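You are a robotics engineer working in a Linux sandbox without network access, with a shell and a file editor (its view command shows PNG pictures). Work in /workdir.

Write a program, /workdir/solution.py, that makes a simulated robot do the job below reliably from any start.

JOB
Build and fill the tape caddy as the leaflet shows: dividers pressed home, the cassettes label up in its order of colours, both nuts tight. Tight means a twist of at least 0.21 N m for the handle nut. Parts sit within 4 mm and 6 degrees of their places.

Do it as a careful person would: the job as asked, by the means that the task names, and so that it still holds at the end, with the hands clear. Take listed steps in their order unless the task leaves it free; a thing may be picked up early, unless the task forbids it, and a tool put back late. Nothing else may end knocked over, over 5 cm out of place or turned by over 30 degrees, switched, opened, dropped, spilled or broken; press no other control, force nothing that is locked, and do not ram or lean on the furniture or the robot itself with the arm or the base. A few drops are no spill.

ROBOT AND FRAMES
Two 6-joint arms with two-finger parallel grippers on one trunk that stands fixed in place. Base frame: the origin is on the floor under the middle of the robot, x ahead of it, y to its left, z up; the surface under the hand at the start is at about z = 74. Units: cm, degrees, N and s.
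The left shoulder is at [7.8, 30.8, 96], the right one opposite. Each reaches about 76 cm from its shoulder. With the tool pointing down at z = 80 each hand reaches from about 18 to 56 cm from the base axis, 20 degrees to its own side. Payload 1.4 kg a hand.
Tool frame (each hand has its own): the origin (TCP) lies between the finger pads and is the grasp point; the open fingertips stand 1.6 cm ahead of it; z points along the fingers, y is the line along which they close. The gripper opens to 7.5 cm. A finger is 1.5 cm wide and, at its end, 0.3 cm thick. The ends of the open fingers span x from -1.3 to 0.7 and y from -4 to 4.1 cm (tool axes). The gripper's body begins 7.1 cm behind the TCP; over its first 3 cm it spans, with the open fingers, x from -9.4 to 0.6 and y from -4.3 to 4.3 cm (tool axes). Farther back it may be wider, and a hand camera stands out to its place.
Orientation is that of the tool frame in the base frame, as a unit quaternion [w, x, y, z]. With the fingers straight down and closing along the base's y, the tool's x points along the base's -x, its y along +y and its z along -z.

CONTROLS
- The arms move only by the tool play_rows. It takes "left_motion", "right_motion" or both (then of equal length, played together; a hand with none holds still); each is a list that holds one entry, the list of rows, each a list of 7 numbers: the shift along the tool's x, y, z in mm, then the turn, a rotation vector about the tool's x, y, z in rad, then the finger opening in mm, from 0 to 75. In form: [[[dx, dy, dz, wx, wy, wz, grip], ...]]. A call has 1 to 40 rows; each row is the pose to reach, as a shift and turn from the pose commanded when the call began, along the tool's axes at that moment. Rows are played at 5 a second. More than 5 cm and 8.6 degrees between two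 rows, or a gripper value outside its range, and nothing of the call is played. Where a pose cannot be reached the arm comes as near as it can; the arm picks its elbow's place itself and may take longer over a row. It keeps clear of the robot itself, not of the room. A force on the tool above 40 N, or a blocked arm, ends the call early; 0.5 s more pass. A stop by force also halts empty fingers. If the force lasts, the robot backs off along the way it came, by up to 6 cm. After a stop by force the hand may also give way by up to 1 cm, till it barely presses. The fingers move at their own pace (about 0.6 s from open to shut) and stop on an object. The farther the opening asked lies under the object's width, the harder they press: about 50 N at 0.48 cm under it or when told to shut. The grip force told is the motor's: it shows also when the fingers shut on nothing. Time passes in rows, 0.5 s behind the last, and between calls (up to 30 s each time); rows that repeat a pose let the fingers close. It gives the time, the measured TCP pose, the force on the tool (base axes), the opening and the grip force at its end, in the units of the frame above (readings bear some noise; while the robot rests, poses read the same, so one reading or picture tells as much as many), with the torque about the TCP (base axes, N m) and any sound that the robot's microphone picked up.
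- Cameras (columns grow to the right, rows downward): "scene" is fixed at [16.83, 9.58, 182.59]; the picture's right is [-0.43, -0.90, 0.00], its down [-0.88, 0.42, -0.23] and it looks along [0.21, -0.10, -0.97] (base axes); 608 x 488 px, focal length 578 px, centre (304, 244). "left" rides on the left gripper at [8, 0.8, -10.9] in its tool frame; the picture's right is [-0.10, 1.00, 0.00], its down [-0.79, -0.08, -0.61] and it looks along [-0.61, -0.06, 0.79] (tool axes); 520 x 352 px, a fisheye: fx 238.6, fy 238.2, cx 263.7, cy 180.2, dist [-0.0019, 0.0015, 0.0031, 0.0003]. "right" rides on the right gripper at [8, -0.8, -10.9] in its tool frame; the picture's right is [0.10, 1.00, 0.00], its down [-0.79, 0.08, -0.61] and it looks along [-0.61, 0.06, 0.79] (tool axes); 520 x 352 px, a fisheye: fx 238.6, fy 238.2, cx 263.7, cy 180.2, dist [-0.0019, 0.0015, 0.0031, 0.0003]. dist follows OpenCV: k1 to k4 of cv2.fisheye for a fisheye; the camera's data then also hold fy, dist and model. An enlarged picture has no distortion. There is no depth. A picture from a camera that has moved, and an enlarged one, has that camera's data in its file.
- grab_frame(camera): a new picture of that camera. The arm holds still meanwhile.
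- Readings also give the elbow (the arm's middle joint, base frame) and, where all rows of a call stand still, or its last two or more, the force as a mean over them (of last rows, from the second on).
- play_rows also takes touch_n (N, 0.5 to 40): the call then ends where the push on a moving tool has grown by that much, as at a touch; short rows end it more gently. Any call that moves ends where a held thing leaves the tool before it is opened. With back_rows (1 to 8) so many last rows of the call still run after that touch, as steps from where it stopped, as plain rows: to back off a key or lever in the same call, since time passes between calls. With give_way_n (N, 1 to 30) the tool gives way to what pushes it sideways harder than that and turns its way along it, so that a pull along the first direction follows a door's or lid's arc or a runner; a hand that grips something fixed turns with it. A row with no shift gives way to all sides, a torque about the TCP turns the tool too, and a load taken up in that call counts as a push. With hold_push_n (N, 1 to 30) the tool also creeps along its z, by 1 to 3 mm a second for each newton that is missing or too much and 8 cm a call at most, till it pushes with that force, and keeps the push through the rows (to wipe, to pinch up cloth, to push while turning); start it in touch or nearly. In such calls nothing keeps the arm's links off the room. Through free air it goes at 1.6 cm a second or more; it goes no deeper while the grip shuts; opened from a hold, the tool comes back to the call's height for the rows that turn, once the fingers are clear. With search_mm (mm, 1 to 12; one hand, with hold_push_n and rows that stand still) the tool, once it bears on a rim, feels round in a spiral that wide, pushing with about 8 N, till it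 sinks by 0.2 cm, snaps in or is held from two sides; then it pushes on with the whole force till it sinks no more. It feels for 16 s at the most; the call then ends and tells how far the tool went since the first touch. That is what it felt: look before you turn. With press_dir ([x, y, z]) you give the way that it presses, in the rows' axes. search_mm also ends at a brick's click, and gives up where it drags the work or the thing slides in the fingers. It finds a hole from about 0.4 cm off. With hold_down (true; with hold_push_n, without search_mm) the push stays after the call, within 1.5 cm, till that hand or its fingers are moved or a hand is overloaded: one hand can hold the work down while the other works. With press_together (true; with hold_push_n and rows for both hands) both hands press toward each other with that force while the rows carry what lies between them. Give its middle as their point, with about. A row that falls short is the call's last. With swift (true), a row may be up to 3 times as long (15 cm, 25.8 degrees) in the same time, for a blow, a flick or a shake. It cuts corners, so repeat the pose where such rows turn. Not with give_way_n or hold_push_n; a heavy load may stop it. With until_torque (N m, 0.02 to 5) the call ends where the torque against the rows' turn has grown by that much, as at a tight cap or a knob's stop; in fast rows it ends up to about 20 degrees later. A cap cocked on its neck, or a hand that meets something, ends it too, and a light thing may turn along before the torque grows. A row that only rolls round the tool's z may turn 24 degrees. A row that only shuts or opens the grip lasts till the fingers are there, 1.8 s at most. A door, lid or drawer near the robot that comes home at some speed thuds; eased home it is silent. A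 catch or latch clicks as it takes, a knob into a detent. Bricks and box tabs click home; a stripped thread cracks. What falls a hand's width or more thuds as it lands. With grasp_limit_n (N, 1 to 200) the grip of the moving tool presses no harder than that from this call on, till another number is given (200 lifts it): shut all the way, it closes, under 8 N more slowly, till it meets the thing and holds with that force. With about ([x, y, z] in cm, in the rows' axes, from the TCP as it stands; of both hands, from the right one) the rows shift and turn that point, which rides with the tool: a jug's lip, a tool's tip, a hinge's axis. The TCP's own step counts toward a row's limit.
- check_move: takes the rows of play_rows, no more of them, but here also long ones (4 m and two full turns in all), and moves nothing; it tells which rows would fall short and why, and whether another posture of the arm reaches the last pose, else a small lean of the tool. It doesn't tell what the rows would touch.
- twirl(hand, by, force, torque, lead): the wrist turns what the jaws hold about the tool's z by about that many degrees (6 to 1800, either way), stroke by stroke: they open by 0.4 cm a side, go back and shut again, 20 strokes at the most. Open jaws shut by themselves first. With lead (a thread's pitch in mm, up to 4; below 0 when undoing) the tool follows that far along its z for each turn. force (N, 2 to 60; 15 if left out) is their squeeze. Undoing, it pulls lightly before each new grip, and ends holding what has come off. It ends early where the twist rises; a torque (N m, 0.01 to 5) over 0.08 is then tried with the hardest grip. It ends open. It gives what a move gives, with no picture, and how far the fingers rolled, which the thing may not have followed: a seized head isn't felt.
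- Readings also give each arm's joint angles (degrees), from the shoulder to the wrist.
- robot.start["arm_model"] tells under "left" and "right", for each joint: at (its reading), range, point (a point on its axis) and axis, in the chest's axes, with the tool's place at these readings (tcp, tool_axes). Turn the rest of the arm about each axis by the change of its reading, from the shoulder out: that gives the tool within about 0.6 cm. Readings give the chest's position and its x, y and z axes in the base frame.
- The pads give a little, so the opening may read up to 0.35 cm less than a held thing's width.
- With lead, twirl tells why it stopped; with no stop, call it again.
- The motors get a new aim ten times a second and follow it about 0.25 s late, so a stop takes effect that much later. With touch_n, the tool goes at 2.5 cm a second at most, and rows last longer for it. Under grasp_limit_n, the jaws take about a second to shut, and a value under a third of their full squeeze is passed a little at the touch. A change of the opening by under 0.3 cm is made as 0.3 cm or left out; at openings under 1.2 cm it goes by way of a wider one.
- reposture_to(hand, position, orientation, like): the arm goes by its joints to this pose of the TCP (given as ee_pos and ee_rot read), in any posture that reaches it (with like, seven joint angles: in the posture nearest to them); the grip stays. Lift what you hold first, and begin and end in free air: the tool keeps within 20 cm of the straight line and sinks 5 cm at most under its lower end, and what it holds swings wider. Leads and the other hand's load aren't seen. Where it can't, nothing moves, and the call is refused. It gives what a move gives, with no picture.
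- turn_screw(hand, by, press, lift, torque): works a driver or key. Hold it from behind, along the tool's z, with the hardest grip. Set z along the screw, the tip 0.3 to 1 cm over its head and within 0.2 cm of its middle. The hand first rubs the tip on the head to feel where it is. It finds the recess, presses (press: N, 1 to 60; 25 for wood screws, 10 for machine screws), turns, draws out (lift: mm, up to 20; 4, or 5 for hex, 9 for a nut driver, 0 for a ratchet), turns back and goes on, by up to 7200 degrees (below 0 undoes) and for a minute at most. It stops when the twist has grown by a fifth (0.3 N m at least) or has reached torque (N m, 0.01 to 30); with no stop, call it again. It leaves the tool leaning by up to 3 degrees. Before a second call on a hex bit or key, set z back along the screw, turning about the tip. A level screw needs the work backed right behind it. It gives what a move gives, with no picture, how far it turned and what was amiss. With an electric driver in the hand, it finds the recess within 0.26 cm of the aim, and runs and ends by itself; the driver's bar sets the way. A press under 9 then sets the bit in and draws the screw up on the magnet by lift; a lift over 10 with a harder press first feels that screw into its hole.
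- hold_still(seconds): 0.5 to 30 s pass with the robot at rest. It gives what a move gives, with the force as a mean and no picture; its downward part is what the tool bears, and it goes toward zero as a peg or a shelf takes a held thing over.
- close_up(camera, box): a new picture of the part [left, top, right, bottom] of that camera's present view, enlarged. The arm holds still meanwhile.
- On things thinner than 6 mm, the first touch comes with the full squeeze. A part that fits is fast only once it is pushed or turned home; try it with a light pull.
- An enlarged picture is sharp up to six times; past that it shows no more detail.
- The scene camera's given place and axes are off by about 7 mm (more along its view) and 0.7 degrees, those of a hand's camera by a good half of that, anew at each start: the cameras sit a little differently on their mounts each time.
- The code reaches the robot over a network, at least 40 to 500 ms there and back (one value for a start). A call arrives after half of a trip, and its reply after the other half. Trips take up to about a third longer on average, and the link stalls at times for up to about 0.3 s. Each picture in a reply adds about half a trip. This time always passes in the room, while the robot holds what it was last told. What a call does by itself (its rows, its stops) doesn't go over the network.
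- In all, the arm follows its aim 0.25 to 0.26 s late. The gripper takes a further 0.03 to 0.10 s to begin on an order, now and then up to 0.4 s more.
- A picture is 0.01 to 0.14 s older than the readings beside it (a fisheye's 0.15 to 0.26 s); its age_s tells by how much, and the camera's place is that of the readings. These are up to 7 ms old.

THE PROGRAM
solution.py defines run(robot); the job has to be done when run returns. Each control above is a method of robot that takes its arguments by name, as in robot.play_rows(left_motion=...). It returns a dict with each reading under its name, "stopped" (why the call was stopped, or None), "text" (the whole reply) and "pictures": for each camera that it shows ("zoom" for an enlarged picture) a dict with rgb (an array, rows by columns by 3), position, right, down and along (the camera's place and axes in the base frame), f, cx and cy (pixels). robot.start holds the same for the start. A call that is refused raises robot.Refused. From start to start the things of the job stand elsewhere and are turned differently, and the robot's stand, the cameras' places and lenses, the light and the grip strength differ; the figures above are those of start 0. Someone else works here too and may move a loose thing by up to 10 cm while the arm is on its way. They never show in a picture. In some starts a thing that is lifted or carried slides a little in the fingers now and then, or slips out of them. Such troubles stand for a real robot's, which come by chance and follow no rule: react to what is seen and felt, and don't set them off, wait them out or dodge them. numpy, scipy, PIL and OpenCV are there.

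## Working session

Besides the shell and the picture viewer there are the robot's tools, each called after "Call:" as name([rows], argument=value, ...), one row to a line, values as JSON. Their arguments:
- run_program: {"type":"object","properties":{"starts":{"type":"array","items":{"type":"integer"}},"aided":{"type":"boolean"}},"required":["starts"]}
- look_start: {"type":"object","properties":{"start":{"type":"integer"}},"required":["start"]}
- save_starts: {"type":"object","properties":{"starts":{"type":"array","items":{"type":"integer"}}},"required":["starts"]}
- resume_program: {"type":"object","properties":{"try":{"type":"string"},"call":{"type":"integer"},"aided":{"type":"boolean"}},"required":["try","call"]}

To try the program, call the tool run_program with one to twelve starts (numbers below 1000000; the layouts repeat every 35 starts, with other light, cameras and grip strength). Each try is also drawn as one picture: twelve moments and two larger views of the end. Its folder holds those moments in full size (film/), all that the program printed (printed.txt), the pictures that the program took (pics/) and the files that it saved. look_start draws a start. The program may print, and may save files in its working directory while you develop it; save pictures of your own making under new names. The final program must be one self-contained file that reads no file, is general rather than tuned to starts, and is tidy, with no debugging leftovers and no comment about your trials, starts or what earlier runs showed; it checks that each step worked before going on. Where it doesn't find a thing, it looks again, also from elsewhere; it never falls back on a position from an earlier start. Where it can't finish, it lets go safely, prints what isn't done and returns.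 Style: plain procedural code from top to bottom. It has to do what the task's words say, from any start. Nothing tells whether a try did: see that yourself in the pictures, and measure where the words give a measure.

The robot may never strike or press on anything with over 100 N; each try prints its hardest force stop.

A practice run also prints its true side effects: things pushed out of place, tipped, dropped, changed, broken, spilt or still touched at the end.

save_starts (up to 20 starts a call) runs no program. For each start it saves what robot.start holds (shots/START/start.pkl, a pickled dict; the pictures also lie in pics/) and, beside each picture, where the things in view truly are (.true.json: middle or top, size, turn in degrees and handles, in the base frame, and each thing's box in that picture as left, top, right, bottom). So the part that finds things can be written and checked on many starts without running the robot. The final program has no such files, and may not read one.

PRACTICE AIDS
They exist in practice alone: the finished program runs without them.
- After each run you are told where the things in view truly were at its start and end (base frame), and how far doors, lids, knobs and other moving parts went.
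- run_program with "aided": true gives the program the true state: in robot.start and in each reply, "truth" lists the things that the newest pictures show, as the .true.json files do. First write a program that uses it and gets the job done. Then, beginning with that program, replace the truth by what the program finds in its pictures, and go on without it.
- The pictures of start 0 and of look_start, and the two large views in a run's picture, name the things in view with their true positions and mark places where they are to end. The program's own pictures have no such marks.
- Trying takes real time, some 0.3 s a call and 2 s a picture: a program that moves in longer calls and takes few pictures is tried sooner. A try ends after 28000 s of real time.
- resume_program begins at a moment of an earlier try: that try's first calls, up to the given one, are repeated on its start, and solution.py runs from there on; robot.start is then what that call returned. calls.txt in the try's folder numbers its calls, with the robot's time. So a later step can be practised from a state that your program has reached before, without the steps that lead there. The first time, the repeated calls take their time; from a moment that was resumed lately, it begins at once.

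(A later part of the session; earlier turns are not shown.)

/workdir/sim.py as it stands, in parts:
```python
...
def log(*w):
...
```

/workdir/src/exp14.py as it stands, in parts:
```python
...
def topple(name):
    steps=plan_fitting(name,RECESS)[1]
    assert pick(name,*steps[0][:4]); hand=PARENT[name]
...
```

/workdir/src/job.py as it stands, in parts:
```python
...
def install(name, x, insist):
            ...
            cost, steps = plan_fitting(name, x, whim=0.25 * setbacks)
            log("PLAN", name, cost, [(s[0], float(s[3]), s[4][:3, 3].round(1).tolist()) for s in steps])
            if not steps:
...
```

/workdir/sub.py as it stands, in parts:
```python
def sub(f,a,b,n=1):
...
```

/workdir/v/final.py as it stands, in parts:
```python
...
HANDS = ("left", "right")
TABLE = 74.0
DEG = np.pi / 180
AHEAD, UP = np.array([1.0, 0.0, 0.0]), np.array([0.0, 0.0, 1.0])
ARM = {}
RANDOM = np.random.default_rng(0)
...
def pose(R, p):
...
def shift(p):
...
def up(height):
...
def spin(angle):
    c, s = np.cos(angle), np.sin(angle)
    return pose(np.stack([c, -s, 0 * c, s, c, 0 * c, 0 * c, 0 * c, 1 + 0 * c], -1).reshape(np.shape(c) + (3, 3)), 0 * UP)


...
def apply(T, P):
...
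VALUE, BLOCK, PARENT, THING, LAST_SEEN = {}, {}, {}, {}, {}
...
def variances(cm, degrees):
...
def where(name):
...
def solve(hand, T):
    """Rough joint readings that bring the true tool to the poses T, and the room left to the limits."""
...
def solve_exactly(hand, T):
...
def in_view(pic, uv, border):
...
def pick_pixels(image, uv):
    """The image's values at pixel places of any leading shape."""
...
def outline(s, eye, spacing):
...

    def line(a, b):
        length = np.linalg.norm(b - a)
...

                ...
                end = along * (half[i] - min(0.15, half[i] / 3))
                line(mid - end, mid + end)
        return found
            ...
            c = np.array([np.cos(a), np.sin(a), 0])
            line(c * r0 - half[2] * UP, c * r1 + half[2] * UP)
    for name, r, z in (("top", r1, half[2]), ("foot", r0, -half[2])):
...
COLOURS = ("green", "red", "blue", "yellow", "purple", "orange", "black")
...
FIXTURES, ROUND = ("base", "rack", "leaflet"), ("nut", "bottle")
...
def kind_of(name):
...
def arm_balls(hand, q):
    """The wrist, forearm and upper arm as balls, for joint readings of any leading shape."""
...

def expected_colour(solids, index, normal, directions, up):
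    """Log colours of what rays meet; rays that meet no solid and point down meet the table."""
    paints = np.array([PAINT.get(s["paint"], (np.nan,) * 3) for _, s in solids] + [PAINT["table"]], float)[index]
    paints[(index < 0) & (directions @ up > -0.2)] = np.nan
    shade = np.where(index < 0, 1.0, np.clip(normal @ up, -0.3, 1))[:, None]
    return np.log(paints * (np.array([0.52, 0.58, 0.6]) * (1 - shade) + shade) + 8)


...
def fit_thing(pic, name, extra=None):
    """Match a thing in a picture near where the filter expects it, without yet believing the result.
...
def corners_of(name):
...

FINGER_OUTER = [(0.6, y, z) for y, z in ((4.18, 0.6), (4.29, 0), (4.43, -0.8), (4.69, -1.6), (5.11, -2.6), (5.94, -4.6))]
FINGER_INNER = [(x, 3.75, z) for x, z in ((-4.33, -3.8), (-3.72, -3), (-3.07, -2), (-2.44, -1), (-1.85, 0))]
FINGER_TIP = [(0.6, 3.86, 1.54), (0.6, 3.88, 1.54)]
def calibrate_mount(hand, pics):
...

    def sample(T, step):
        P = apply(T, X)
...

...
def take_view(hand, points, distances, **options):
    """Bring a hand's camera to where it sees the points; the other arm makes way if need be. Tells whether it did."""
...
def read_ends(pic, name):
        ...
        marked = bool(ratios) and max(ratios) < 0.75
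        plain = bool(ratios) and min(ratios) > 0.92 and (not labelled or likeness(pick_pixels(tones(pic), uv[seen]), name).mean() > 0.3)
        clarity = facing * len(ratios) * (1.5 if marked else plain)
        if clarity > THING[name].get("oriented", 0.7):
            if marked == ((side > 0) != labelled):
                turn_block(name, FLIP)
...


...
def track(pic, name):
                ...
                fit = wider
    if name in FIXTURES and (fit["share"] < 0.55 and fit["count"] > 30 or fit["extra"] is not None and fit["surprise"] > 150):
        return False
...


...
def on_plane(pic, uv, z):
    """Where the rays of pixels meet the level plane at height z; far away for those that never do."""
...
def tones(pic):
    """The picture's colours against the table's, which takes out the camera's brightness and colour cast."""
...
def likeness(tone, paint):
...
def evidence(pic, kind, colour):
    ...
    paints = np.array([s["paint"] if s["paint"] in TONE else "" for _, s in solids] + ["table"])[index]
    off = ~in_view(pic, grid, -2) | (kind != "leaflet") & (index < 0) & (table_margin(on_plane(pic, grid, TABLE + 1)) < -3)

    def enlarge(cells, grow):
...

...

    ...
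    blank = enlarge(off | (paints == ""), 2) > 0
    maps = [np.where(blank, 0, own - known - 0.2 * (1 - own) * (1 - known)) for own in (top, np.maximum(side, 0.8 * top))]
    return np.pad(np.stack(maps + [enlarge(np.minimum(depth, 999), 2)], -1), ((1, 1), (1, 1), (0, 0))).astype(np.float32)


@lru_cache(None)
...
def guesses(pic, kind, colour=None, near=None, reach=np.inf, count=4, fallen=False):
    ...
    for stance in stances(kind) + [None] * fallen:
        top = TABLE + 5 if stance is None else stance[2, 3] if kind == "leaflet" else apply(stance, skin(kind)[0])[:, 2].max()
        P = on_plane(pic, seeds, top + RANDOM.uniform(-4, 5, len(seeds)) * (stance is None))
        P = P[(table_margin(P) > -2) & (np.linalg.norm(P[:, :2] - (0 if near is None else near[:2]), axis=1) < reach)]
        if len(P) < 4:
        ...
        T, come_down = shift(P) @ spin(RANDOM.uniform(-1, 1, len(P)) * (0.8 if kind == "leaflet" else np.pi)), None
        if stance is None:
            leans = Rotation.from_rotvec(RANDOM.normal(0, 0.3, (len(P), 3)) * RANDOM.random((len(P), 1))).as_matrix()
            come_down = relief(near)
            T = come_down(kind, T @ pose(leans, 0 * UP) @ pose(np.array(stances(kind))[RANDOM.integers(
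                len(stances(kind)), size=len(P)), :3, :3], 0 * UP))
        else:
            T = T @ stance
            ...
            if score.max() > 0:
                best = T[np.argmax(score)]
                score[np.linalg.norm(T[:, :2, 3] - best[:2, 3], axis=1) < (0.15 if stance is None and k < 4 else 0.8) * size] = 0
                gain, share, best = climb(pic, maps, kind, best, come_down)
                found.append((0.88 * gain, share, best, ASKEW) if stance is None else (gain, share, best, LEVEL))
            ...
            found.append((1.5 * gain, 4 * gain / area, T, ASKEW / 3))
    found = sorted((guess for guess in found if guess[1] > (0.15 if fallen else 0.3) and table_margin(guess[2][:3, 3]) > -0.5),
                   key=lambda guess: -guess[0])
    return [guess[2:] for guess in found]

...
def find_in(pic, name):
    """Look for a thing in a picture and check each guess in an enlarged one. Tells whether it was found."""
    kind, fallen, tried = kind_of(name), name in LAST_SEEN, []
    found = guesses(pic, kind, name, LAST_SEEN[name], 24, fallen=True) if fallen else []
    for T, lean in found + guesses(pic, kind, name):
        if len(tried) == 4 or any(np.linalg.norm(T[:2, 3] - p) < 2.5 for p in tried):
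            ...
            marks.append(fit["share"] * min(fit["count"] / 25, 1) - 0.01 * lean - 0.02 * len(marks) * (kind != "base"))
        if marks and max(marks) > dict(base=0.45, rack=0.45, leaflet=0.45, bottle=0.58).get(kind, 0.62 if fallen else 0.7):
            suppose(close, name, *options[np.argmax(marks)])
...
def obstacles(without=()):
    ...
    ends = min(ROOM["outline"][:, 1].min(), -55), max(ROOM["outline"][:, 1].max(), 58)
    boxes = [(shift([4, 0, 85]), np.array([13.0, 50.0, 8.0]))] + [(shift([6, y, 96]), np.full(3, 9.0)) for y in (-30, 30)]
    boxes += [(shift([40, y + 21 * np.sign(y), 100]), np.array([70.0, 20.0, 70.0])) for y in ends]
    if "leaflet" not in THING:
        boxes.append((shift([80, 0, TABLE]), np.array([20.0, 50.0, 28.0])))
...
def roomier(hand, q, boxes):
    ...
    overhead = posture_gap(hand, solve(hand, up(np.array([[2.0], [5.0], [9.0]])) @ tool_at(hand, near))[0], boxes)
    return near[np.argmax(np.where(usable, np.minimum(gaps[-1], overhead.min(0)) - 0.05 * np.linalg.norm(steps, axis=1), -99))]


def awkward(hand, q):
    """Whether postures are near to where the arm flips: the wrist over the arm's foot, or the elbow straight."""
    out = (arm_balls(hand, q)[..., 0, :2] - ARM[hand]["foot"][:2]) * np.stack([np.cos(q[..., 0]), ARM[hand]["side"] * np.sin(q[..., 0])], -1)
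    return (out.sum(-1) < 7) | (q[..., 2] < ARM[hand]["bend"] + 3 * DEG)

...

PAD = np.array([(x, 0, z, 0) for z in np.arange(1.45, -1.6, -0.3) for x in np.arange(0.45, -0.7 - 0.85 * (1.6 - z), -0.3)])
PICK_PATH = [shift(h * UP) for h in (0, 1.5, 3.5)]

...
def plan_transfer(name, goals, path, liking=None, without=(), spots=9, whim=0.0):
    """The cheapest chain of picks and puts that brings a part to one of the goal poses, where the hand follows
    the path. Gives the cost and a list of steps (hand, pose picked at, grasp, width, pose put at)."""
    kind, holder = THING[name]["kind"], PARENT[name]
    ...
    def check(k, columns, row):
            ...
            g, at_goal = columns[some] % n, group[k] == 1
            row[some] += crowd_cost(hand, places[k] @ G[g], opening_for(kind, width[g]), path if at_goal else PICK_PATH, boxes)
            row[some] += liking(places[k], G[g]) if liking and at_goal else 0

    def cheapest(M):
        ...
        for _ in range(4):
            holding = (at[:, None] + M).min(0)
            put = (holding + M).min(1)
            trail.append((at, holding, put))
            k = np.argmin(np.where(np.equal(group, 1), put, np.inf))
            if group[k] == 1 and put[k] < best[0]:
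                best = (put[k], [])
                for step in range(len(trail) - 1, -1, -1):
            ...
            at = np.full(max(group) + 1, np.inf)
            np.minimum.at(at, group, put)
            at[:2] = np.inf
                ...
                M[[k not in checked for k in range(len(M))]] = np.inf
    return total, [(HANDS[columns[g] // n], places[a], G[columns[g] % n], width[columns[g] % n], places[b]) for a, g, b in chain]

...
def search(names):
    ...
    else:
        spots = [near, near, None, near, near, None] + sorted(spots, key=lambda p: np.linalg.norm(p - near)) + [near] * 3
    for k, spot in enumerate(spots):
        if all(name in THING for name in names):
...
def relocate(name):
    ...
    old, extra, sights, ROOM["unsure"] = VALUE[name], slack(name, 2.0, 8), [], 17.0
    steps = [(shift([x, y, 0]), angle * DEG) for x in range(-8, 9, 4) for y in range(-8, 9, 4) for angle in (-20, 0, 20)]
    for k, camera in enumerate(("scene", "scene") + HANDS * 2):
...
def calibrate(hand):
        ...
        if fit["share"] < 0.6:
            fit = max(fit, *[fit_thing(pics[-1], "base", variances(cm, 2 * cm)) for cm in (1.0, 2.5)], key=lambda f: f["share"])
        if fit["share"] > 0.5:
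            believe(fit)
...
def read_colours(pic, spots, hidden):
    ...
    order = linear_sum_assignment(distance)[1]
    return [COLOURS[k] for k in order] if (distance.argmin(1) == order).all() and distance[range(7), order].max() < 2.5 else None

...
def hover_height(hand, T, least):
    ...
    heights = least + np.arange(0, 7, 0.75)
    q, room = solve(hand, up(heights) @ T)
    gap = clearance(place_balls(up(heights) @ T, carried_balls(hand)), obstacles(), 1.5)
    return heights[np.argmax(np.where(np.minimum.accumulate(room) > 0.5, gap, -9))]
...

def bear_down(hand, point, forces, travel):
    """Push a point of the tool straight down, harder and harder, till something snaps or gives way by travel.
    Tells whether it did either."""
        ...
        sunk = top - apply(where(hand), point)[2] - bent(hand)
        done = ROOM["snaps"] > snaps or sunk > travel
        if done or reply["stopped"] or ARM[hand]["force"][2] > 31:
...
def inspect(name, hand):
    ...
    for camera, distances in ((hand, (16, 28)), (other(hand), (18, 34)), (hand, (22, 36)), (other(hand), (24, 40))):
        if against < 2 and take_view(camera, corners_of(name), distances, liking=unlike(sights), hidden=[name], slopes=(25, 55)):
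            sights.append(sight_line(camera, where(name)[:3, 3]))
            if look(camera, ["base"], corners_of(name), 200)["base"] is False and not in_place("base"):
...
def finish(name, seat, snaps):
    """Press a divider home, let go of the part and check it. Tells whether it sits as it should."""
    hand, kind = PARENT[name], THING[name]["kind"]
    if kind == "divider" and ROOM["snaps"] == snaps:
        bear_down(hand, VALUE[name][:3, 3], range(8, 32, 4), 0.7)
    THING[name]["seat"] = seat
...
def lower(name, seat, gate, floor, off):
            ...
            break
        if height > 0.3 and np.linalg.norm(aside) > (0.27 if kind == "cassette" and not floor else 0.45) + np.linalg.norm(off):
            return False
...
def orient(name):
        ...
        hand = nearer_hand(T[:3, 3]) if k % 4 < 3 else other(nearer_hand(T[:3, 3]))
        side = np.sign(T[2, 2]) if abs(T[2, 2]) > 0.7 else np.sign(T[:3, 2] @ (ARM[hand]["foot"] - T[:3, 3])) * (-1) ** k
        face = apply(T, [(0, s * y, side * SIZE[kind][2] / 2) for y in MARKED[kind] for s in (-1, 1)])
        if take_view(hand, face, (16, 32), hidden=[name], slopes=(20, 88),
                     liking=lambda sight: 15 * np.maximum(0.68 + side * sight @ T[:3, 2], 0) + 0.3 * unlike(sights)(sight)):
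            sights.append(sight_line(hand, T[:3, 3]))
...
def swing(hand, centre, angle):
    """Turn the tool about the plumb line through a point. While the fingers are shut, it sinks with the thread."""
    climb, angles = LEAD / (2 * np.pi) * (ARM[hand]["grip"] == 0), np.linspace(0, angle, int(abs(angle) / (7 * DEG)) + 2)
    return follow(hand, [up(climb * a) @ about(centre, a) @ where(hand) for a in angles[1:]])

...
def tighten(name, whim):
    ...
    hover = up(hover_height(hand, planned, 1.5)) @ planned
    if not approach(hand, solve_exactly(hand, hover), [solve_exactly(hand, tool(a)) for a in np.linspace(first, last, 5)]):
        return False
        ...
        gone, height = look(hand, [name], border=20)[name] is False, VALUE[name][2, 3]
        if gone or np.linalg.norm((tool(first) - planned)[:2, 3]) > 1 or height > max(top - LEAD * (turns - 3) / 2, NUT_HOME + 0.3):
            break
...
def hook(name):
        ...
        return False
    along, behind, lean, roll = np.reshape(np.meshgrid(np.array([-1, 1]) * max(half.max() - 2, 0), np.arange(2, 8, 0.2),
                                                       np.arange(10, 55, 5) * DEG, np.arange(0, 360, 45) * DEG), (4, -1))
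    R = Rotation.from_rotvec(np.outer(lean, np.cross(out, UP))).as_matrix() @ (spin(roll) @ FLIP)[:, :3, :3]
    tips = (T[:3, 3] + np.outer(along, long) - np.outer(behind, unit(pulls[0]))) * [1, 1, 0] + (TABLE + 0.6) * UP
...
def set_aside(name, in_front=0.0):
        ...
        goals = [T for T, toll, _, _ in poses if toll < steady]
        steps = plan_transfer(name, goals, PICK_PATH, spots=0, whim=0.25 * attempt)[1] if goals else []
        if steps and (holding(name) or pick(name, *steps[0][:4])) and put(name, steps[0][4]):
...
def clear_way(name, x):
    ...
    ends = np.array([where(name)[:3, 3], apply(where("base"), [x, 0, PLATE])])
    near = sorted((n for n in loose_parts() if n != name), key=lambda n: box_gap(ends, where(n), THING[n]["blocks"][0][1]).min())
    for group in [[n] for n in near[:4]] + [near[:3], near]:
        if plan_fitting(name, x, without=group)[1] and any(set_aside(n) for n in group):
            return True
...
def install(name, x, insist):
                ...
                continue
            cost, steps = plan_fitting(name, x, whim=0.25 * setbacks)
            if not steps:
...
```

```bash
cd /workdir && export OMP_NUM_THREADS=1 OPENBLAS_NUM_THREADS=1 && python - <<'E'
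from sub import *
sub('kin.py','''    return pose(np.stack([c, -s, 0 * c, s, c, 0 * c, 0 * c, 0 * c, 1 + 0 * c], -1).reshape(np.shape(c) + (3, 3)), 0 * UP)''',
'''    entries = np.stack(np.broadcast_arrays(c, -s, 0, s, c, 0, 0, 0, 1), -1)
    return pose(entries.reshape(np.shape(c) + (3, 3)), 0 * UP)''')
sub('look.py','''FINGER_OUTER = [(0.6, y, z) for y, z in ((4.18, 0.6), (4.29, 0), (4.43, -0.8), (4.69, -1.6), (5.11, -2.6), (5.94, -4.6))]''',
'''FINGER_OUTER = [(0.6, y, z) for y, z in ((4.18, 0.6), (4.29, 0), (4.43, -0.8),
                                         (4.69, -1.6), (5.11, -2.6), (5.94, -4.6))]''')
sub('look.py','''        plain = bool(ratios) and min(ratios) > 0.92 and (not labelled or likeness(pick_pixels(tones(pic), uv[seen]), name).mean() > 0.3)
''','''        plain = bool(ratios) and min(ratios) > 0.92
        if plain and labelled:
            plain = likeness(pick_pixels(tones(pic), uv[seen]), name).mean() > 0.3
''')
sub('look.py','''    if name in FIXTURES and (fit["share"] < 0.55 and fit["count"] > 30 or fit["extra"] is not None and fit["surprise"] > 150):''',
'''    jumped = fit["extra"] is not None and fit["surprise"] > 150
    if name in FIXTURES and (jumped or fit["share"] < 0.55 and fit["count"] > 30):''')
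sub('find.py','''    off = ~in_view(pic, grid, -2) | (kind != "leaflet") & (index < 0) & (table_margin(on_plane(pic, grid, TABLE + 1)) < -3)
''','''    beyond = (index < 0) & (table_margin(on_plane(pic, grid, TABLE + 1)) < -3)
    off = ~in_view(pic, grid, -2) | beyond & (kind != "leaflet")
''')
sub('find.py','''    maps = [np.where(blank, 0, own - known - 0.2 * (1 - own) * (1 - known)) for own in (top, np.maximum(side, 0.8 * top))]
    return np.pad(np.stack(maps + [enlarge(np.minimum(depth, 999), 2)], -1), ((1, 1), (1, 1), (0, 0))).astype(np.float32)
''','''    maps = [np.where(blank, 0, own - known - 0.2 * (1 - own) * (1 - known))
            for own in (top, np.maximum(side, 0.8 * top))] + [enlarge(np.minimum(depth, 999), 2)]
    return np.pad(np.stack(maps, -1), ((1, 1), (1, 1), (0, 0))).astype(np.float32)
''')
sub('find.py','''        top = TABLE + 5 if stance is None else stance[2, 3] if kind == "leaflet" else apply(stance, skin(kind)[0])[:, 2].max()
        P = on_plane(pic, seeds, top + RANDOM.uniform(-4, 5, len(seeds)) * (stance is None))
''','''        if stance is None:
            top = TABLE + RANDOM.uniform(1, 10, len(seeds))
        else:
            top = stance[2, 3] if kind == "leaflet" else apply(stance, skin(kind)[0])[:, 2].max()
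        P = on_plane(pic, seeds, top)
''')
sub('find.py','''                best = T[np.argmax(score)]
                score[np.linalg.norm(T[:, :2, 3] - best[:2, 3], axis=1) < (0.15 if stance is None and k < 4 else 0.8) * size] = 0
''','''                best, apart = T[np.argmax(score)], (0.15 if stance is None and k < 4 else 0.8) * size
                score[np.linalg.norm(T[:, :2, 3] - best[:2, 3], axis=1) < apart] = 0
''')
sub('find.py','''    found = sorted((guess for guess in found if guess[1] > (0.15 if fallen else 0.3) and table_margin(guess[2][:3, 3]) > -0.5),
                   key=lambda guess: -guess[0])
''','''    found = [guess for guess in found if guess[1] > (0.15 if fallen else 0.3) and table_margin(guess[2][:3, 3]) > -0.5]
    found.sort(key=lambda guess: -guess[0])
''')
sub('find.py','''        if marks and max(marks) > dict(base=0.45, rack=0.45, leaflet=0.45, bottle=0.58).get(kind, 0.62 if fallen else 0.7):''','''        if marks and max(marks) > least:''')
sub('find.py','''    kind, fallen, tried = kind_of(name), name in LAST_SEEN, []
''','''    kind, fallen, tried = kind_of(name), name in LAST_SEEN, []
    least = dict(base=0.45, rack=0.45, leaflet=0.45, bottle=0.58).get(kind, 0.62 if fallen else 0.7)
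''')
sub('move.py','''    boxes = [(shift([4, 0, 85]), np.array([13.0, 50.0, 8.0]))] + [(shift([6, y, 96]), np.full(3, 9.0)) for y in (-30, 30)]
''','''    boxes = [(shift([4, 0, 85]), np.array([13.0, 50.0, 8.0]))]
    boxes += [(shift([6, y, 96]), np.full(3, 9.0)) for y in (-30, 30)]
''')
sub('move.py','''    return near[np.argmax(np.where(usable, np.minimum(gaps[-1], overhead.min(0)) - 0.05 * np.linalg.norm(steps, axis=1), -99))]
''','''    worth = np.minimum(gaps[-1], overhead.min(0)) - 0.05 * np.linalg.norm(steps, axis=1)
    return near[np.argmax(np.where(usable, worth, -99))]
''')
sub('move.py','''    out = (arm_balls(hand, q)[..., 0, :2] - ARM[hand]["foot"][:2]) * np.stack([np.cos(q[..., 0]), ARM[hand]["side"] * np.sin(q[..., 0])], -1)
''','''    heading = np.stack([np.cos(q[..., 0]), ARM[hand]["side"] * np.sin(q[..., 0])], -1)
    out = (arm_balls(hand, q)[..., 0, :2] - ARM[hand]["foot"][:2]) * heading
''')
sub('plan.py','''PAD = np.array([(x, 0, z, 0) for z in np.arange(1.45, -1.6, -0.3) for x in np.arange(0.45, -0.7 - 0.85 * (1.6 - z), -0.3)])''',
'''PAD = np.array([(x, 0, z, 0) for z in np.arange(1.45, -1.6, -0.3)
                for x in np.arange(0.45, -0.7 - 0.85 * (1.6 - z), -0.3)])''')
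sub('plan.py','''            row[some] += crowd_cost(hand, places[k] @ G[g], opening_for(kind, width[g]), path if at_goal else PICK_PATH, boxes)''',
'''            row[some] += crowd_cost(hand, places[k] @ G[g], opening_for(kind, width[g]),
                                    path if at_goal else PICK_PATH, boxes)''')
sub('plan.py','''    return total, [(HANDS[columns[g] // n], places[a], G[columns[g] % n], width[columns[g] % n], places[b]) for a, g, b in chain]''',
'''    log("COST", total)
    return [(HANDS[columns[g] // n], places[a], G[columns[g] % n], width[columns[g] % n], places[b])
            for a, g, b in chain]''')
sub('plan.py','''the path. Gives the cost and a list of steps (hand''','''the path. Gives a list of steps (hand''')
sub('plan.py','''            holding = (at[:, None] + M).min(0)
            put = (holding + M).min(1)
            trail.append((at, holding, put))
            k = np.argmin(np.where(np.equal(group, 1), put, np.inf))
            if group[k] == 1 and put[k] < best[0]:
                best = (put[k], [])''','''            picked = (at[:, None] + M).min(0)
            placed = (picked + M).min(1)
            trail.append((at, picked, placed))
            k = np.argmin(np.where(np.equal(group, 1), placed, np.inf))
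            if group[k] == 1 and placed[k] < best[0]:
                best = (placed[k], [])''')
sub('plan.py','np.minimum.at(at, group, put)','np.minimum.at(at, group, placed)')
sub('job.py','spots=0, whim=0.25 * attempt)[1] if','spots=0, whim=0.25 * attempt) if')
sub('job.py','plan_fitting(name, x, without=group)[1] and','plan_fitting(name, x, without=group) and')
sub('job.py','''cost, steps = plan_fitting''','''steps = plan_fitting''')
sub('job.py','log("PLAN", name, cost, ','log("PLAN", name, 0.0, ')
sub('job.py','''    near = sorted((n for n in loose_parts() if n != name), key=lambda n: box_gap(ends, where(n), THING[n]["blocks"][0][1]).min())''',
'''    near = sorted((n for n in loose_parts() if n != name), key=lambda n: box_gap(ends, *blocks_of(n)[0]).min())''')
sub('survey.py','''        spots = [near, near, None, near, near, None] + sorted(spots, key=lambda p: np.linalg.norm(p - near)) + [near] * 3
''','''        spots.sort(key=lambda spot: np.linalg.norm(spot - near))
        spots = [near, near, None] * 2 + spots + [near] * 3
''')
sub('survey.py','''    steps = [(shift([x, y, 0]), angle * DEG) for x in range(-8, 9, 4) for y in range(-8, 9, 4) for angle in (-20, 0, 20)]''',
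'''    steps = [(shift([x, y, 0]), a * DEG) for x in range(-8, 9, 4) for y in range(-8, 9, 4) for a in (-20, 0, 20)]''')
sub('survey.py','''            fit = max(fit, *[fit_thing(pics[-1], "base", variances(cm, 2 * cm)) for cm in (1.0, 2.5)], key=lambda f: f["share"])
''','''            wider = [fit_thing(pics[-1], "base", variances(cm, 2 * cm)) for cm in (1.0, 2.5)]
            fit = max(fit, *wider, key=lambda f: f["share"])
''')
sub('survey.py','''    return [COLOURS[k] for k in order] if (distance.argmin(1) == order).all() and distance[range(7), order].max() < 2.5 else None''',
'''    sure = (distance.argmin(1) == order).all() and distance[range(7), order].max() < 2.5
    return [COLOURS[k] for k in order] if sure else None''')
sub('fit.py','''        if against < 2 and take_view(camera, corners_of(name), distances, liking=unlike(sights), hidden=[name], slopes=(25, 55)):''',
'''        if against < 2 and take_view(camera, corners_of(name), distances,
                                     liking=unlike(sights), hidden=[name], slopes=(25, 55)):''')
sub('fit.py','''        if height > 0.3 and np.linalg.norm(aside) > (0.27 if kind == "cassette" and not floor else 0.45) + np.linalg.norm(off):''',
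'''        if height > 0.3 and np.linalg.norm(aside) > leeway + np.linalg.norm(off):''')
sub('fit.py','''    hand, kind = PARENT[name], THING[name]["kind"]
    free = feel(hand)
''','''    hand, kind = PARENT[name], THING[name]["kind"]
    free, leeway = feel(hand), 0.27 if kind == "cassette" and not floor else 0.45
''')
sub('fit.py','''        side = np.sign(T[2, 2]) if abs(T[2, 2]) > 0.7 else np.sign(T[:3, 2] @ (ARM[hand]["foot"] - T[:3, 3])) * (-1) ** k
''','''        side = np.sign(T[2, 2] if abs(T[2, 2]) > 0.7 else (-1) ** k * T[:3, 2] @ (ARM[hand]["foot"] - T[:3, 3]))
''')
sub('fit.py','''                     liking=lambda sight: 15 * np.maximum(0.68 + side * sight @ T[:3, 2], 0) + 0.3 * unlike(sights)(sight)):''',
'''                     liking=lambda s: 15 * np.maximum(0.68 + side * s @ T[:3, 2], 0) + 0.3 * unlike(sights)(s)):''')
sub('fit.py','''def bear_down(hand, point, forces, travel):
    """Push a point of the tool straight down, harder and harder, till something snaps or gives way by travel.''','''def bear_down(hand, point, forces, depth):
    """Push a point of the tool straight down, harder and harder, till something snaps or gives way by depth.''')
sub('fit.py','sunk > travel','sunk > depth')
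sub('screw.py','''    climb, angles = LEAD / (2 * np.pi) * (ARM[hand]["grip"] == 0), np.linspace(0, angle, int(abs(angle) / (7 * DEG)) + 2)
    return follow(hand, [up(climb * a) @''','''    slope = LEAD / (2 * np.pi) * (ARM[hand]["grip"] == 0)
    angles = np.linspace(0, angle, int(abs(angle) / (7 * DEG)) + 2)
    return follow(hand, [up(slope * a) @''')
sub('screw.py','''    if not approach(hand, solve_exactly(hand, hover), [solve_exactly(hand, tool(a)) for a in np.linspace(first, last, 5)]):''',
'''    sweep = [solve_exactly(hand, tool(angle)) for angle in np.linspace(first, last, 5)]
    if not approach(hand, solve_exactly(hand, hover), sweep):''')
sub('screw.py','''        if gone or np.linalg.norm((tool(first) - planned)[:2, 3]) > 1 or height > max(top - LEAD * (turns - 3) / 2, NUT_HOME + 0.3):''',
'''        idle = height > max(top - LEAD * (turns - 3) / 2, NUT_HOME + 0.3)
        if gone or idle or np.linalg.norm((tool(first) - planned)[:2, 3]) > 1:''')
sub('drag.py','''    along, behind, lean, roll = np.reshape(np.meshgrid(np.array([-1, 1]) * max(half.max() - 2, 0), np.arange(2, 8, 0.2),
                                                       np.arange(10, 55, 5) * DEG, np.arange(0, 360, 45) * DEG), (4, -1))
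''','''    choices = np.meshgrid(np.array([-1, 1]) * max(half.max() - 2, 0), np.arange(2, 8, 0.2),
                          np.arange(10, 55, 5) * DEG, np.arange(0, 360, 45) * DEG)
    along, behind, lean, roll = np.reshape(choices, (4, -1))
''')
sub('shapes.py','    def line(a, b):','    def straight(a, b):')
sub('shapes.py','line(mid - end, mid + end)','straight(mid - end, mid + end)')
sub('shapes.py','line(c * r0','straight(c * r0')
sub('act.py','''    q, room = solve(hand, up(heights) @ T)
''','''    room = solve(hand, up(heights) @ T)[1]
''')
sub('look.py','    def sample(T, step):','    def sample(T, _):')
sub('track.py','normal, directions, up):','normal, directions, upward):')
sub('track.py','directions @ up >','directions @ upward >')
sub('track.py','normal @ up,','normal @ upward,')
E
python final.py v/final.py && python lint.py v/final.py; awk 'length>120' v/final.py; sed -i 's/steps=plan_fitting(name,RECESS)\[1\]/steps=plan_fitting(name,RECESS)/' src/exp14.py; grep -n "plan_fitting\|plan_transfer" src/*.py | cut -c1-150; python sim.py 1 4 | cut -c1-400; python build.py devrun devjob; python lint.py
```

```text
unused globals: []
long lines [] lines 2854
src/exp14.py:5:    steps=plan_fitting(name,RECESS)
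src/exp2.py:9:        cost,chain=plan_transfer(name,goal_poses('divider',x),(0,1.5,4.5),lambda h,T,G:2.0*(np.abs(G[:,0,1])<0.9)+1.5*(1+(T@G)[:,2,2]))
src/exp9.py:7:        cost,steps=plan_fitting(name,x)
src/goal.py:17:def plan_fitting(name, x, **options):
src/goal.py:29:    return plan_transfer(name, goals, fitting_path(kind, seat), liking, **options)
src/job.py:40:        steps = plan_transfer(name, goals, PICK_PATH, spots=0, whim=0.25 * attempt) if goals else []
src/job.py:54:        if plan_fitting(name, x, without=group) and any(set_aside(n) for n in group):
src/job.py:103:            steps = plan_fitting(name, x, whim=0.25 * setbacks)
src/plan.py:125:def plan_transfer(name, goals, path, liking=None, without=(), spots=9, whim=0.0):
1 [57. -6.] (missing ['nut 1', 'nut 2']) div4:rll0.0 div4:ll0.0 div4:l0.0 div2:rll0.0 div2:ll0.0 div2:l0.0 div3:rl0.0 div3:l0.0 div5:r0.0 div6:rr0.0 div6:r0.0 div1:rr0.0 div1:r0.0 upr2:r0.0 upr1:r0.0 gre:l0.0 red:l0.0 blu:l0.0 yel:l0.0 pur:l0.0 ora:r0.0 bla:l0.0 han:l0.0 bot:r0.0 t 15
4 [55. -0.] (missing ['divider 5', 'divider 6']) div2:rl0.0 div2:l0.0 div3:rr0.0 div3:r0.0 div4:rr0.0 div4:r0.0 div1:rr0.0 div1:r0.0 upr1:rr0.0 upr1:r0.0 upr2:r0.0 gre:l0.0 red:l0.0 blu:l0.0 yel:l0.0 pur:l0.0 ora:r0.0 bla:lr0.0 bla:r0.0 han:l0.0 nut2:l0.0 [l 200/5] nut1:lr0.0 nut1:r0.0 [r 120/65] bot:r0.0 t 20
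unused globals: ['os']
long lines [1274, 2929, 2930, 2942, 2960, 2962, 2963] lines 2994
```

Call:
run_program(starts=[36,39,43,53,54,40])

```text
start 36: the program ran to its end; ended at 2091 s after 1589 calls; force stops 0; side effects: none; picture: runs/031_start36/film.png
truly, at the start (base frame, cm): caddy base middle [57.0, -5.8, 81.7], turned -87.0 degrees; caddy upright middle [38.0, -28.2, 79.2], turned 154.0 degrees; caddy upright middle [59.1, -29.6, 79.2], turned 69.0 degrees; caddy handle middle [40.8, -9.4, 74.8], turned 77.0 degrees; head cleaner bottle middle [53.0, -42.7, 77.7], turned 93.0 degrees; green cassette middle [43.8, 23.8, 78.0], turned -86.0 degrees; red cassette middle [43.1, 33.7, 78.0], turned -86.0 degrees; blue cassette middle [44.3, 17.2, 78.0], turned -86.0 degrees; yellow cassette middle [43.6, 27.1, 78.0], turned -86.0 degrees; purple cassette middle [42.9, 37.0, 78.0], turned -86.0 degrees; orange cassette middle [44.1, 20.5, 78.0], turned -86.0 degrees; black cassette middle [43.4, 30.4, 78.0], turned -86.0 degrees; tape divider middle [38.7, -49.0, 74.7], turned 63.0 degrees; tape divider middle [59.6, -38.5, 74.7], turned 9.0 degrees; tape divider middle [39.0, -40.5, 74.7], turned -103.0 degrees; tape divider middle [50.5, -28.1, 74.7], turned 96.0 degrees
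truly, at the end (base frame, cm): caddy base middle [57.0, -5.8, 81.7], turned -87.0 degrees; caddy upright middle [56.1, 8.7, 81.2], turned 93.0 degrees; caddy upright middle [57.6, -15.4, 81.2], turned 93.0 degrees; caddy handle middle [56.8, -3.5, 87.3], turned 94.0 degrees; head cleaner bottle middle [53.0, -42.7, 77.7], turned 93.0 degrees; green cassette middle [56.2, 6.6, 79.4], turned -86.0 degrees; red cassette middle [56.5, 3.4, 79.4], turned -86.0 degrees; blue cassette middle [56.6, 0.0, 79.4], turned -86.0 degrees; yellow cassette middle [56.9, -3.3, 79.4], turned -86.0 degrees; purple cassette middle [57.0, -6.7, 79.4], turned -86.0 degrees; orange cassette middle [57.4, -10.0, 79.4], turned -86.0 degrees; black cassette middle [57.4, -13.4, 79.4], turned -87.0 degrees; tape divider middle [56.9, -5.1, 77.9], turned -87.0 degrees; tape divider middle [56.5, 1.6, 77.9], turned -87.0 degrees; tape divider middle [56.7, -1.7, 77.9], turned 94.0 degrees; tape divider middle [56.3, 5.0, 77.9], turned -87.0 degrees
LEFT ['nut 2']

start 39: the program ran to its end; ended at 1293 s after 862 calls; force stops 0; side effects: none; picture: runs/031_start39/film.png
truly, at the start (base frame, cm): caddy base middle [54.7, -0.2, 81.7], turned -59.0 degrees; caddy upright middle [57.1, -50.0, 79.2], turned 145.0 degrees; caddy upright middle [57.0, -40.8, 79.2], turned -91.0 degrees; caddy handle middle [37.5, -1.0, 74.8], turned -90.0 degrees; head cleaner bottle middle [67.3, -29.1, 77.7], turned -156.0 degrees; green cassette middle [39.4, 28.6, 78.0], turned -85.0 degrees; red cassette middle [38.6, 38.5, 78.0], turned -85.0 degrees; blue cassette middle [40.0, 22.1, 78.0], turned -85.0 degrees; yellow cassette middle [39.2, 31.9, 78.0], turned -85.0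 degrees; purple cassette middle [38.4, 41.8, 78.0], turned -85.0 degrees; orange cassette middle [39.7, 25.4, 78.0], turned -85.0 degrees; black cassette middle [38.9, 35.2, 78.0], turned -85.0 degrees; tape divider middle [36.1, -38.5, 74.7], turned 66.0 degrees; tape divider middle [32.3, -5.3, 74.7], turned -21.0 degrees; tape divider middle [40.9, -30.2, 74.7], turned 35.0 degrees; tape divider middle [48.0, -39.9, 74.7], turned -101.0 degrees
truly, at the end (base frame, cm): caddy base middle [54.9, -0.1, 81.7], turned -58.0 degrees; caddy upright middle [57.1, -50.0, 79.2], turned 145.0 degrees; caddy upright middle [57.0, -40.8, 79.2], turned -91.0 degrees; caddy handle middle [37.5, -1.0, 74.8], turned -90.0 degrees; head cleaner bottle middle [67.3, -29.1, 77.7], turned -156.0 degrees; green cassette middle [39.4, 28.6, 78.0], turned -85.0 degrees; red cassette middle [38.6, 38.5, 78.0], turned -85.0 degrees; blue cassette middle [40.0, 22.1, 78.0], turned -85.0 degrees; yellow cassette middle [39.2, 31.9, 78.0], turned -85.0 degrees; purple cassette middle [38.4, 41.8, 78.0], turned -85.0 degrees; orange cassette middle [39.7, 25.4, 78.0], turned -85.0 degrees; black cassette middle [38.9, 35.2, 78.0], turned -85.0 degrees; tape divider middle [54.5, 0.5, 77.9], turned 122.0 degrees; tape divider middle [32.3, -5.3, 74.7], turned -21.0 degrees; tape divider middle [51.0, 6.2, 77.9], turned -58.0 degrees; tape divider middle [58.1, -5.2, 77.9], turned 122.0 degrees
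LEFT ['divider 6']

start 43: the program ran to its end; ended at 2841 s after 1863 calls; force stops 0; side effects: none; picture: runs/031_start43/film.png
truly, at the start (base frame, cm): caddy base middle [55.6, -6.0, 81.7], turned 78.0 degrees; caddy upright middle [43.8, -30.9, 79.2], turned -173.0 degrees; caddy upright middle [62.8, -29.1, 79.2], turned -105.0 degrees; caddy handle middle [40.6, -4.4, 74.8], turned -91.0 degrees; head cleaner bottle middle [45.8, -37.5, 77.7], turned 123.0 degrees; green cassette middle [41.6, 27.2, 78.0], turned -82.0 degrees; red cassette middle [40.2, 37.0, 78.0], turned -82.0 degrees; blue cassette middle [42.6, 20.6, 78.0], turned -82.0 degrees; yellow cassette middle [41.2, 30.4, 78.0], turned -82.0 degrees; purple cassette middle [39.7, 40.2, 78.0], turned -82.0 degrees; orange cassette middle [42.1, 23.9, 78.0], turned -82.0 degrees; black cassette middle [40.7, 33.7, 78.0], turned -82.0 degrees; tape divider middle [34.4, -13.6, 74.7], turned -20.0 degrees; tape divider middle [35.6, -37.5, 74.7], turned -124.0 degrees; tape divider middle [53.4, -48.3, 74.7], turned -96.0 degrees; tape divider middle [56.1, -39.1, 74.7], turned 125.0 degrees
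truly, at the end (base frame, cm): caddy base middle [55.4, -5.8, 81.7], turned 78.0 degrees; caddy upright middle [52.5, -20.0, 81.2], turned -102.0 degrees; caddy upright middle [57.4, 3.6, 81.2], turned 78.0 degrees; caddy handle middle [54.9, -8.1, 87.3], turned -102.0 degrees; head cleaner bottle middle [58.3, 7.5, 78.4], turned 24.0 degrees; green cassette middle [52.8, -18.1, 79.4], turned -102.0 degrees; red cassette middle [53.6, -14.8, 79.4], turned -101.0 degrees; blue cassette middle [54.3, -11.4, 79.4], turned -101.0 degrees; yellow cassette middle [54.9, -8.1, 79.4], turned -101.0 degrees; purple cassette middle [55.5, -5.0, 79.4], turned -101.0 degrees; orange cassette middle [56.2, -1.7, 79.4], turned -101.0 degrees; black cassette middle [57.1, 1.7, 79.4], turned -102.0 degrees; tape divider middle [55.9, -3.3, 77.9], turned 79.0 degrees; tape divider middle [53.9, -13.1, 77.9], turned -102.0 degrees; tape divider middle [53.2, -16.4, 77.9], turned 79.0 degrees; tape divider middle [54.5, -9.8, 77.9], turned -102.0 degrees

start 53: the program ran to its end; ended at 137 s after 108 calls; force stops 0; side effects: none; picture: runs/031_start53/film.png
truly, at the start (base frame, cm): caddy base middle [50.0, 9.0, 81.7], turned -90.0 degrees; caddy upright middle [52.9, -23.8, 79.2], turned 118.0 degrees; caddy upright middle [40.0, -42.1, 79.2], turned -111.0 degrees; caddy handle middle [39.3, 0.8, 74.8], turned 93.0 degrees; head cleaner bottle middle [55.0, -18.5, 77.7], turned 94.0 degrees; green cassette middle [43.9, 40.6, 78.0], turned -75.0 degrees; red cassette middle [41.3, 50.1, 78.0], turned -75.0 degrees; blue cassette middle [45.6, 34.2, 78.0], turned -75.0 degrees; yellow cassette middle [43.0, 43.8, 78.0], turned -75.0 degrees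; purple cassette middle [40.4, 53.3, 78.0], turned -75.0 degrees; orange cassette middle [44.8, 37.4, 78.0], turned -75.0 degrees; black cassette middle [42.2, 47.0, 78.0], turned -75.0 degrees; tape divider middle [34.7, -31.7, 74.7], turned 175.0 degrees; tape divider middle [32.2, -5.5, 74.7], turned -74.0 degrees; tape divider middle [44.7, -25.8, 74.7], turned 73.0 degrees; tape divider middle [34.4, -20.3, 74.7], turned -47.0 degrees
truly, at the end (base frame, cm): caddy base middle [50.0, 9.0, 81.7], turned -90.0 degrees; caddy upright middle [52.9, -23.8, 79.2], turned 118.0 degrees; caddy upright middle [40.0, -42.1, 79.2], turned -111.0 degrees; caddy handle middle [39.3, 0.8, 74.8], turned 93.0 degrees; head cleaner bottle middle [55.0, -18.5, 77.7], turned 94.0 degrees; green cassette middle [43.9, 40.6, 78.0], turned -75.0 degrees; red cassette middle [41.3, 50.1, 78.0], turned -75.0 degrees; blue cassette middle [45.6, 34.2, 78.0], turned -75.0 degrees; yellow cassette middle [43.0, 43.8, 78.0], turned -75.0 degrees; purple cassette middle [40.4, 53.3, 78.0], turned -75.0 degrees; orange cassette middle [44.8, 37.4, 78.0], turned -75.0 degrees; black cassette middle [42.2, 47.0, 78.0], turned -75.0 degrees; tape divider middle [34.7, -31.7, 74.7], turned 175.0 degrees; tape divider middle [32.2, -5.5, 74.7], turned -74.0 degrees; tape divider middle [44.7, -25.8, 74.7], turned 73.0 degrees; tape divider middle [34.4, -20.3, 74.7], turned -47.0 degrees

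start 54: the program ran to its end; ended at 2350 s after 1558 calls; force stops 0; side effects: none; picture: runs/031_start54/film.png
truly, at the start (base frame, cm): caddy base middle [49.4, -1.5, 81.7], turned -92.0 degrees; caddy upright middle [63.4, -22.0, 79.2], turned -37.0 degrees; caddy upright middle [54.4, -38.0, 79.2], turned -177.0 degrees; caddy handle middle [35.9, -7.2, 74.8], turned -92.0 degrees; head cleaner bottle middle [67.0, -7.8, 77.7], turned 147.0 degrees; green cassette middle [42.7, 27.1, 78.0], turned -88.0 degrees; red cassette middle [42.2, 37.0, 78.0], turned -88.0 degrees; blue cassette middle [42.9, 20.5, 78.0], turned -88.0 degrees; yellow cassette middle [42.5, 30.4, 78.0], turned -88.0 degrees; purple cassette middle [42.1, 40.3, 78.0], turned -88.0 degrees; orange cassette middle [42.8, 23.8, 78.0], turned -88.0 degrees; black cassette middle [42.4, 33.7, 78.0], turned -88.0 degrees; tape divider middle [37.7, -34.0, 74.7], turned 108.0 degrees; tape divider middle [40.3, -24.8, 75.9], turned -85.0 degrees; tape divider middle [37.3, -53.7, 74.7], turned -153.0 degrees; tape divider middle [48.4, -41.5, 74.7], turned -169.0 degrees
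truly, at the end (base frame, cm): caddy base middle [49.3, -1.5, 81.7], turned -92.0 degrees; caddy upright middle [49.9, 13.0, 81.2], turned -92.0 degrees; caddy upright middle [49.0, -11.1, 81.2], turned -92.0 degrees; caddy handle middle [49.4, 1.0, 87.3], turned -92.0 degrees; head cleaner bottle middle [49.0, -15.1, 78.4], turned -155.0 degrees; green cassette middle [49.7, 11.0, 79.4], turned -92.0 degrees; red cassette middle [49.7, 7.7, 79.4], turned -92.0 degrees; blue cassette middle [49.6, 4.3, 79.4], turned -92.0 degrees; yellow cassette middle [49.4, 1.0, 79.4], turned -92.0 degrees; purple cassette middle [49.3, -2.3, 79.4], turned -92.0 degrees; orange cassette middle [49.2, -5.6, 79.4], turned -92.0 degrees; black cassette middle [49.1, -9.1, 79.4], turned -92.0 degrees; tape divider middle [49.1, -7.4, 77.9], turned -92.0 degrees; tape divider middle [49.4, -0.7, 77.9], turned 88.0 degrees; tape divider middle [49.7, 9.3, 77.9], turned 88.0 degrees; tape divider middle [49.3, -4.1, 77.9], turned -92.0 degrees

start 40: the program ran to its end; ended at 2420 s after 1804 calls; force stops 0; side effects: none; picture: runs/031_start40/film.png
truly, at the start (base frame, cm): caddy base middle [54.4, -0.7, 81.7], turned -89.0 degrees; caddy upright middle [37.8, -25.8, 79.2], turned 113.0 degrees; caddy upright middle [50.3, -39.9, 79.2], turned -125.0 degrees; caddy handle middle [43.3, 0.3, 74.8], turned -88.0 degrees; head cleaner bottle middle [65.6, 5.9, 77.7], turned 110.0 degrees; green cassette middle [50.1, 26.3, 78.0], turned -91.0 degrees; red cassette middle [50.2, 36.2, 78.0], turned -91.0 degrees; blue cassette middle [50.0, 19.7, 78.0], turned -91.0 degrees; yellow cassette middle [50.1, 29.6, 78.0], turned -91.0 degrees; purple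 cassette middle [50.2, 39.5, 78.0], turned -91.0 degrees; orange cassette middle [50.0, 23.0, 78.0], turned -91.0 degrees; black cassette middle [50.1, 32.9, 78.0], turned -91.0 degrees; tape divider middle [36.8, -11.6, 74.7], turned 22.0 degrees; tape divider middle [40.5, -42.5, 74.7], turned -117.0 degrees; tape divider middle [67.3, -22.8, 74.7], turned 84.0 degrees; tape divider middle [66.4, -31.6, 74.7], turned -121.0 degrees
truly, at the end (base frame, cm): caddy base middle [54.4, -0.7, 81.7], turned -89.0 degrees; caddy upright middle [54.1, 13.7, 81.2], turned -88.0 degrees; caddy upright middle [54.6, -10.4, 81.2], turned -89.0 degrees; caddy handle middle [54.4, 1.6, 87.3], turned -89.0 degrees; head cleaner bottle middle [54.6, -14.4, 78.4], turned 88.0 degrees; green cassette middle [54.2, 11.6, 79.4], turned -88.0 degrees; red cassette middle [54.1, 8.3, 79.4], turned -89.0 degrees; blue cassette middle [54.2, 5.1, 79.4], turned -89.0 degrees; yellow cassette middle [54.3, 1.6, 79.4], turned -89.0 degrees; purple cassette middle [54.4, -1.7, 79.4], turned -88.0 degrees; orange cassette middle [54.6, -5.1, 79.4], turned -89.0 degrees; black cassette middle [54.7, -8.3, 79.4], turned -89.0 degrees; tape divider middle [54.5, -6.7, 77.9], turned -89.0 degrees; tape divider middle [54.4, 0.0, 77.9], turned 91.0 degrees; tape divider middle [54.5, -3.3, 77.9], turned -89.0 degrees; handle nut middle [54.1, 13.7, 88.8], turned 29.0 degrees
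```

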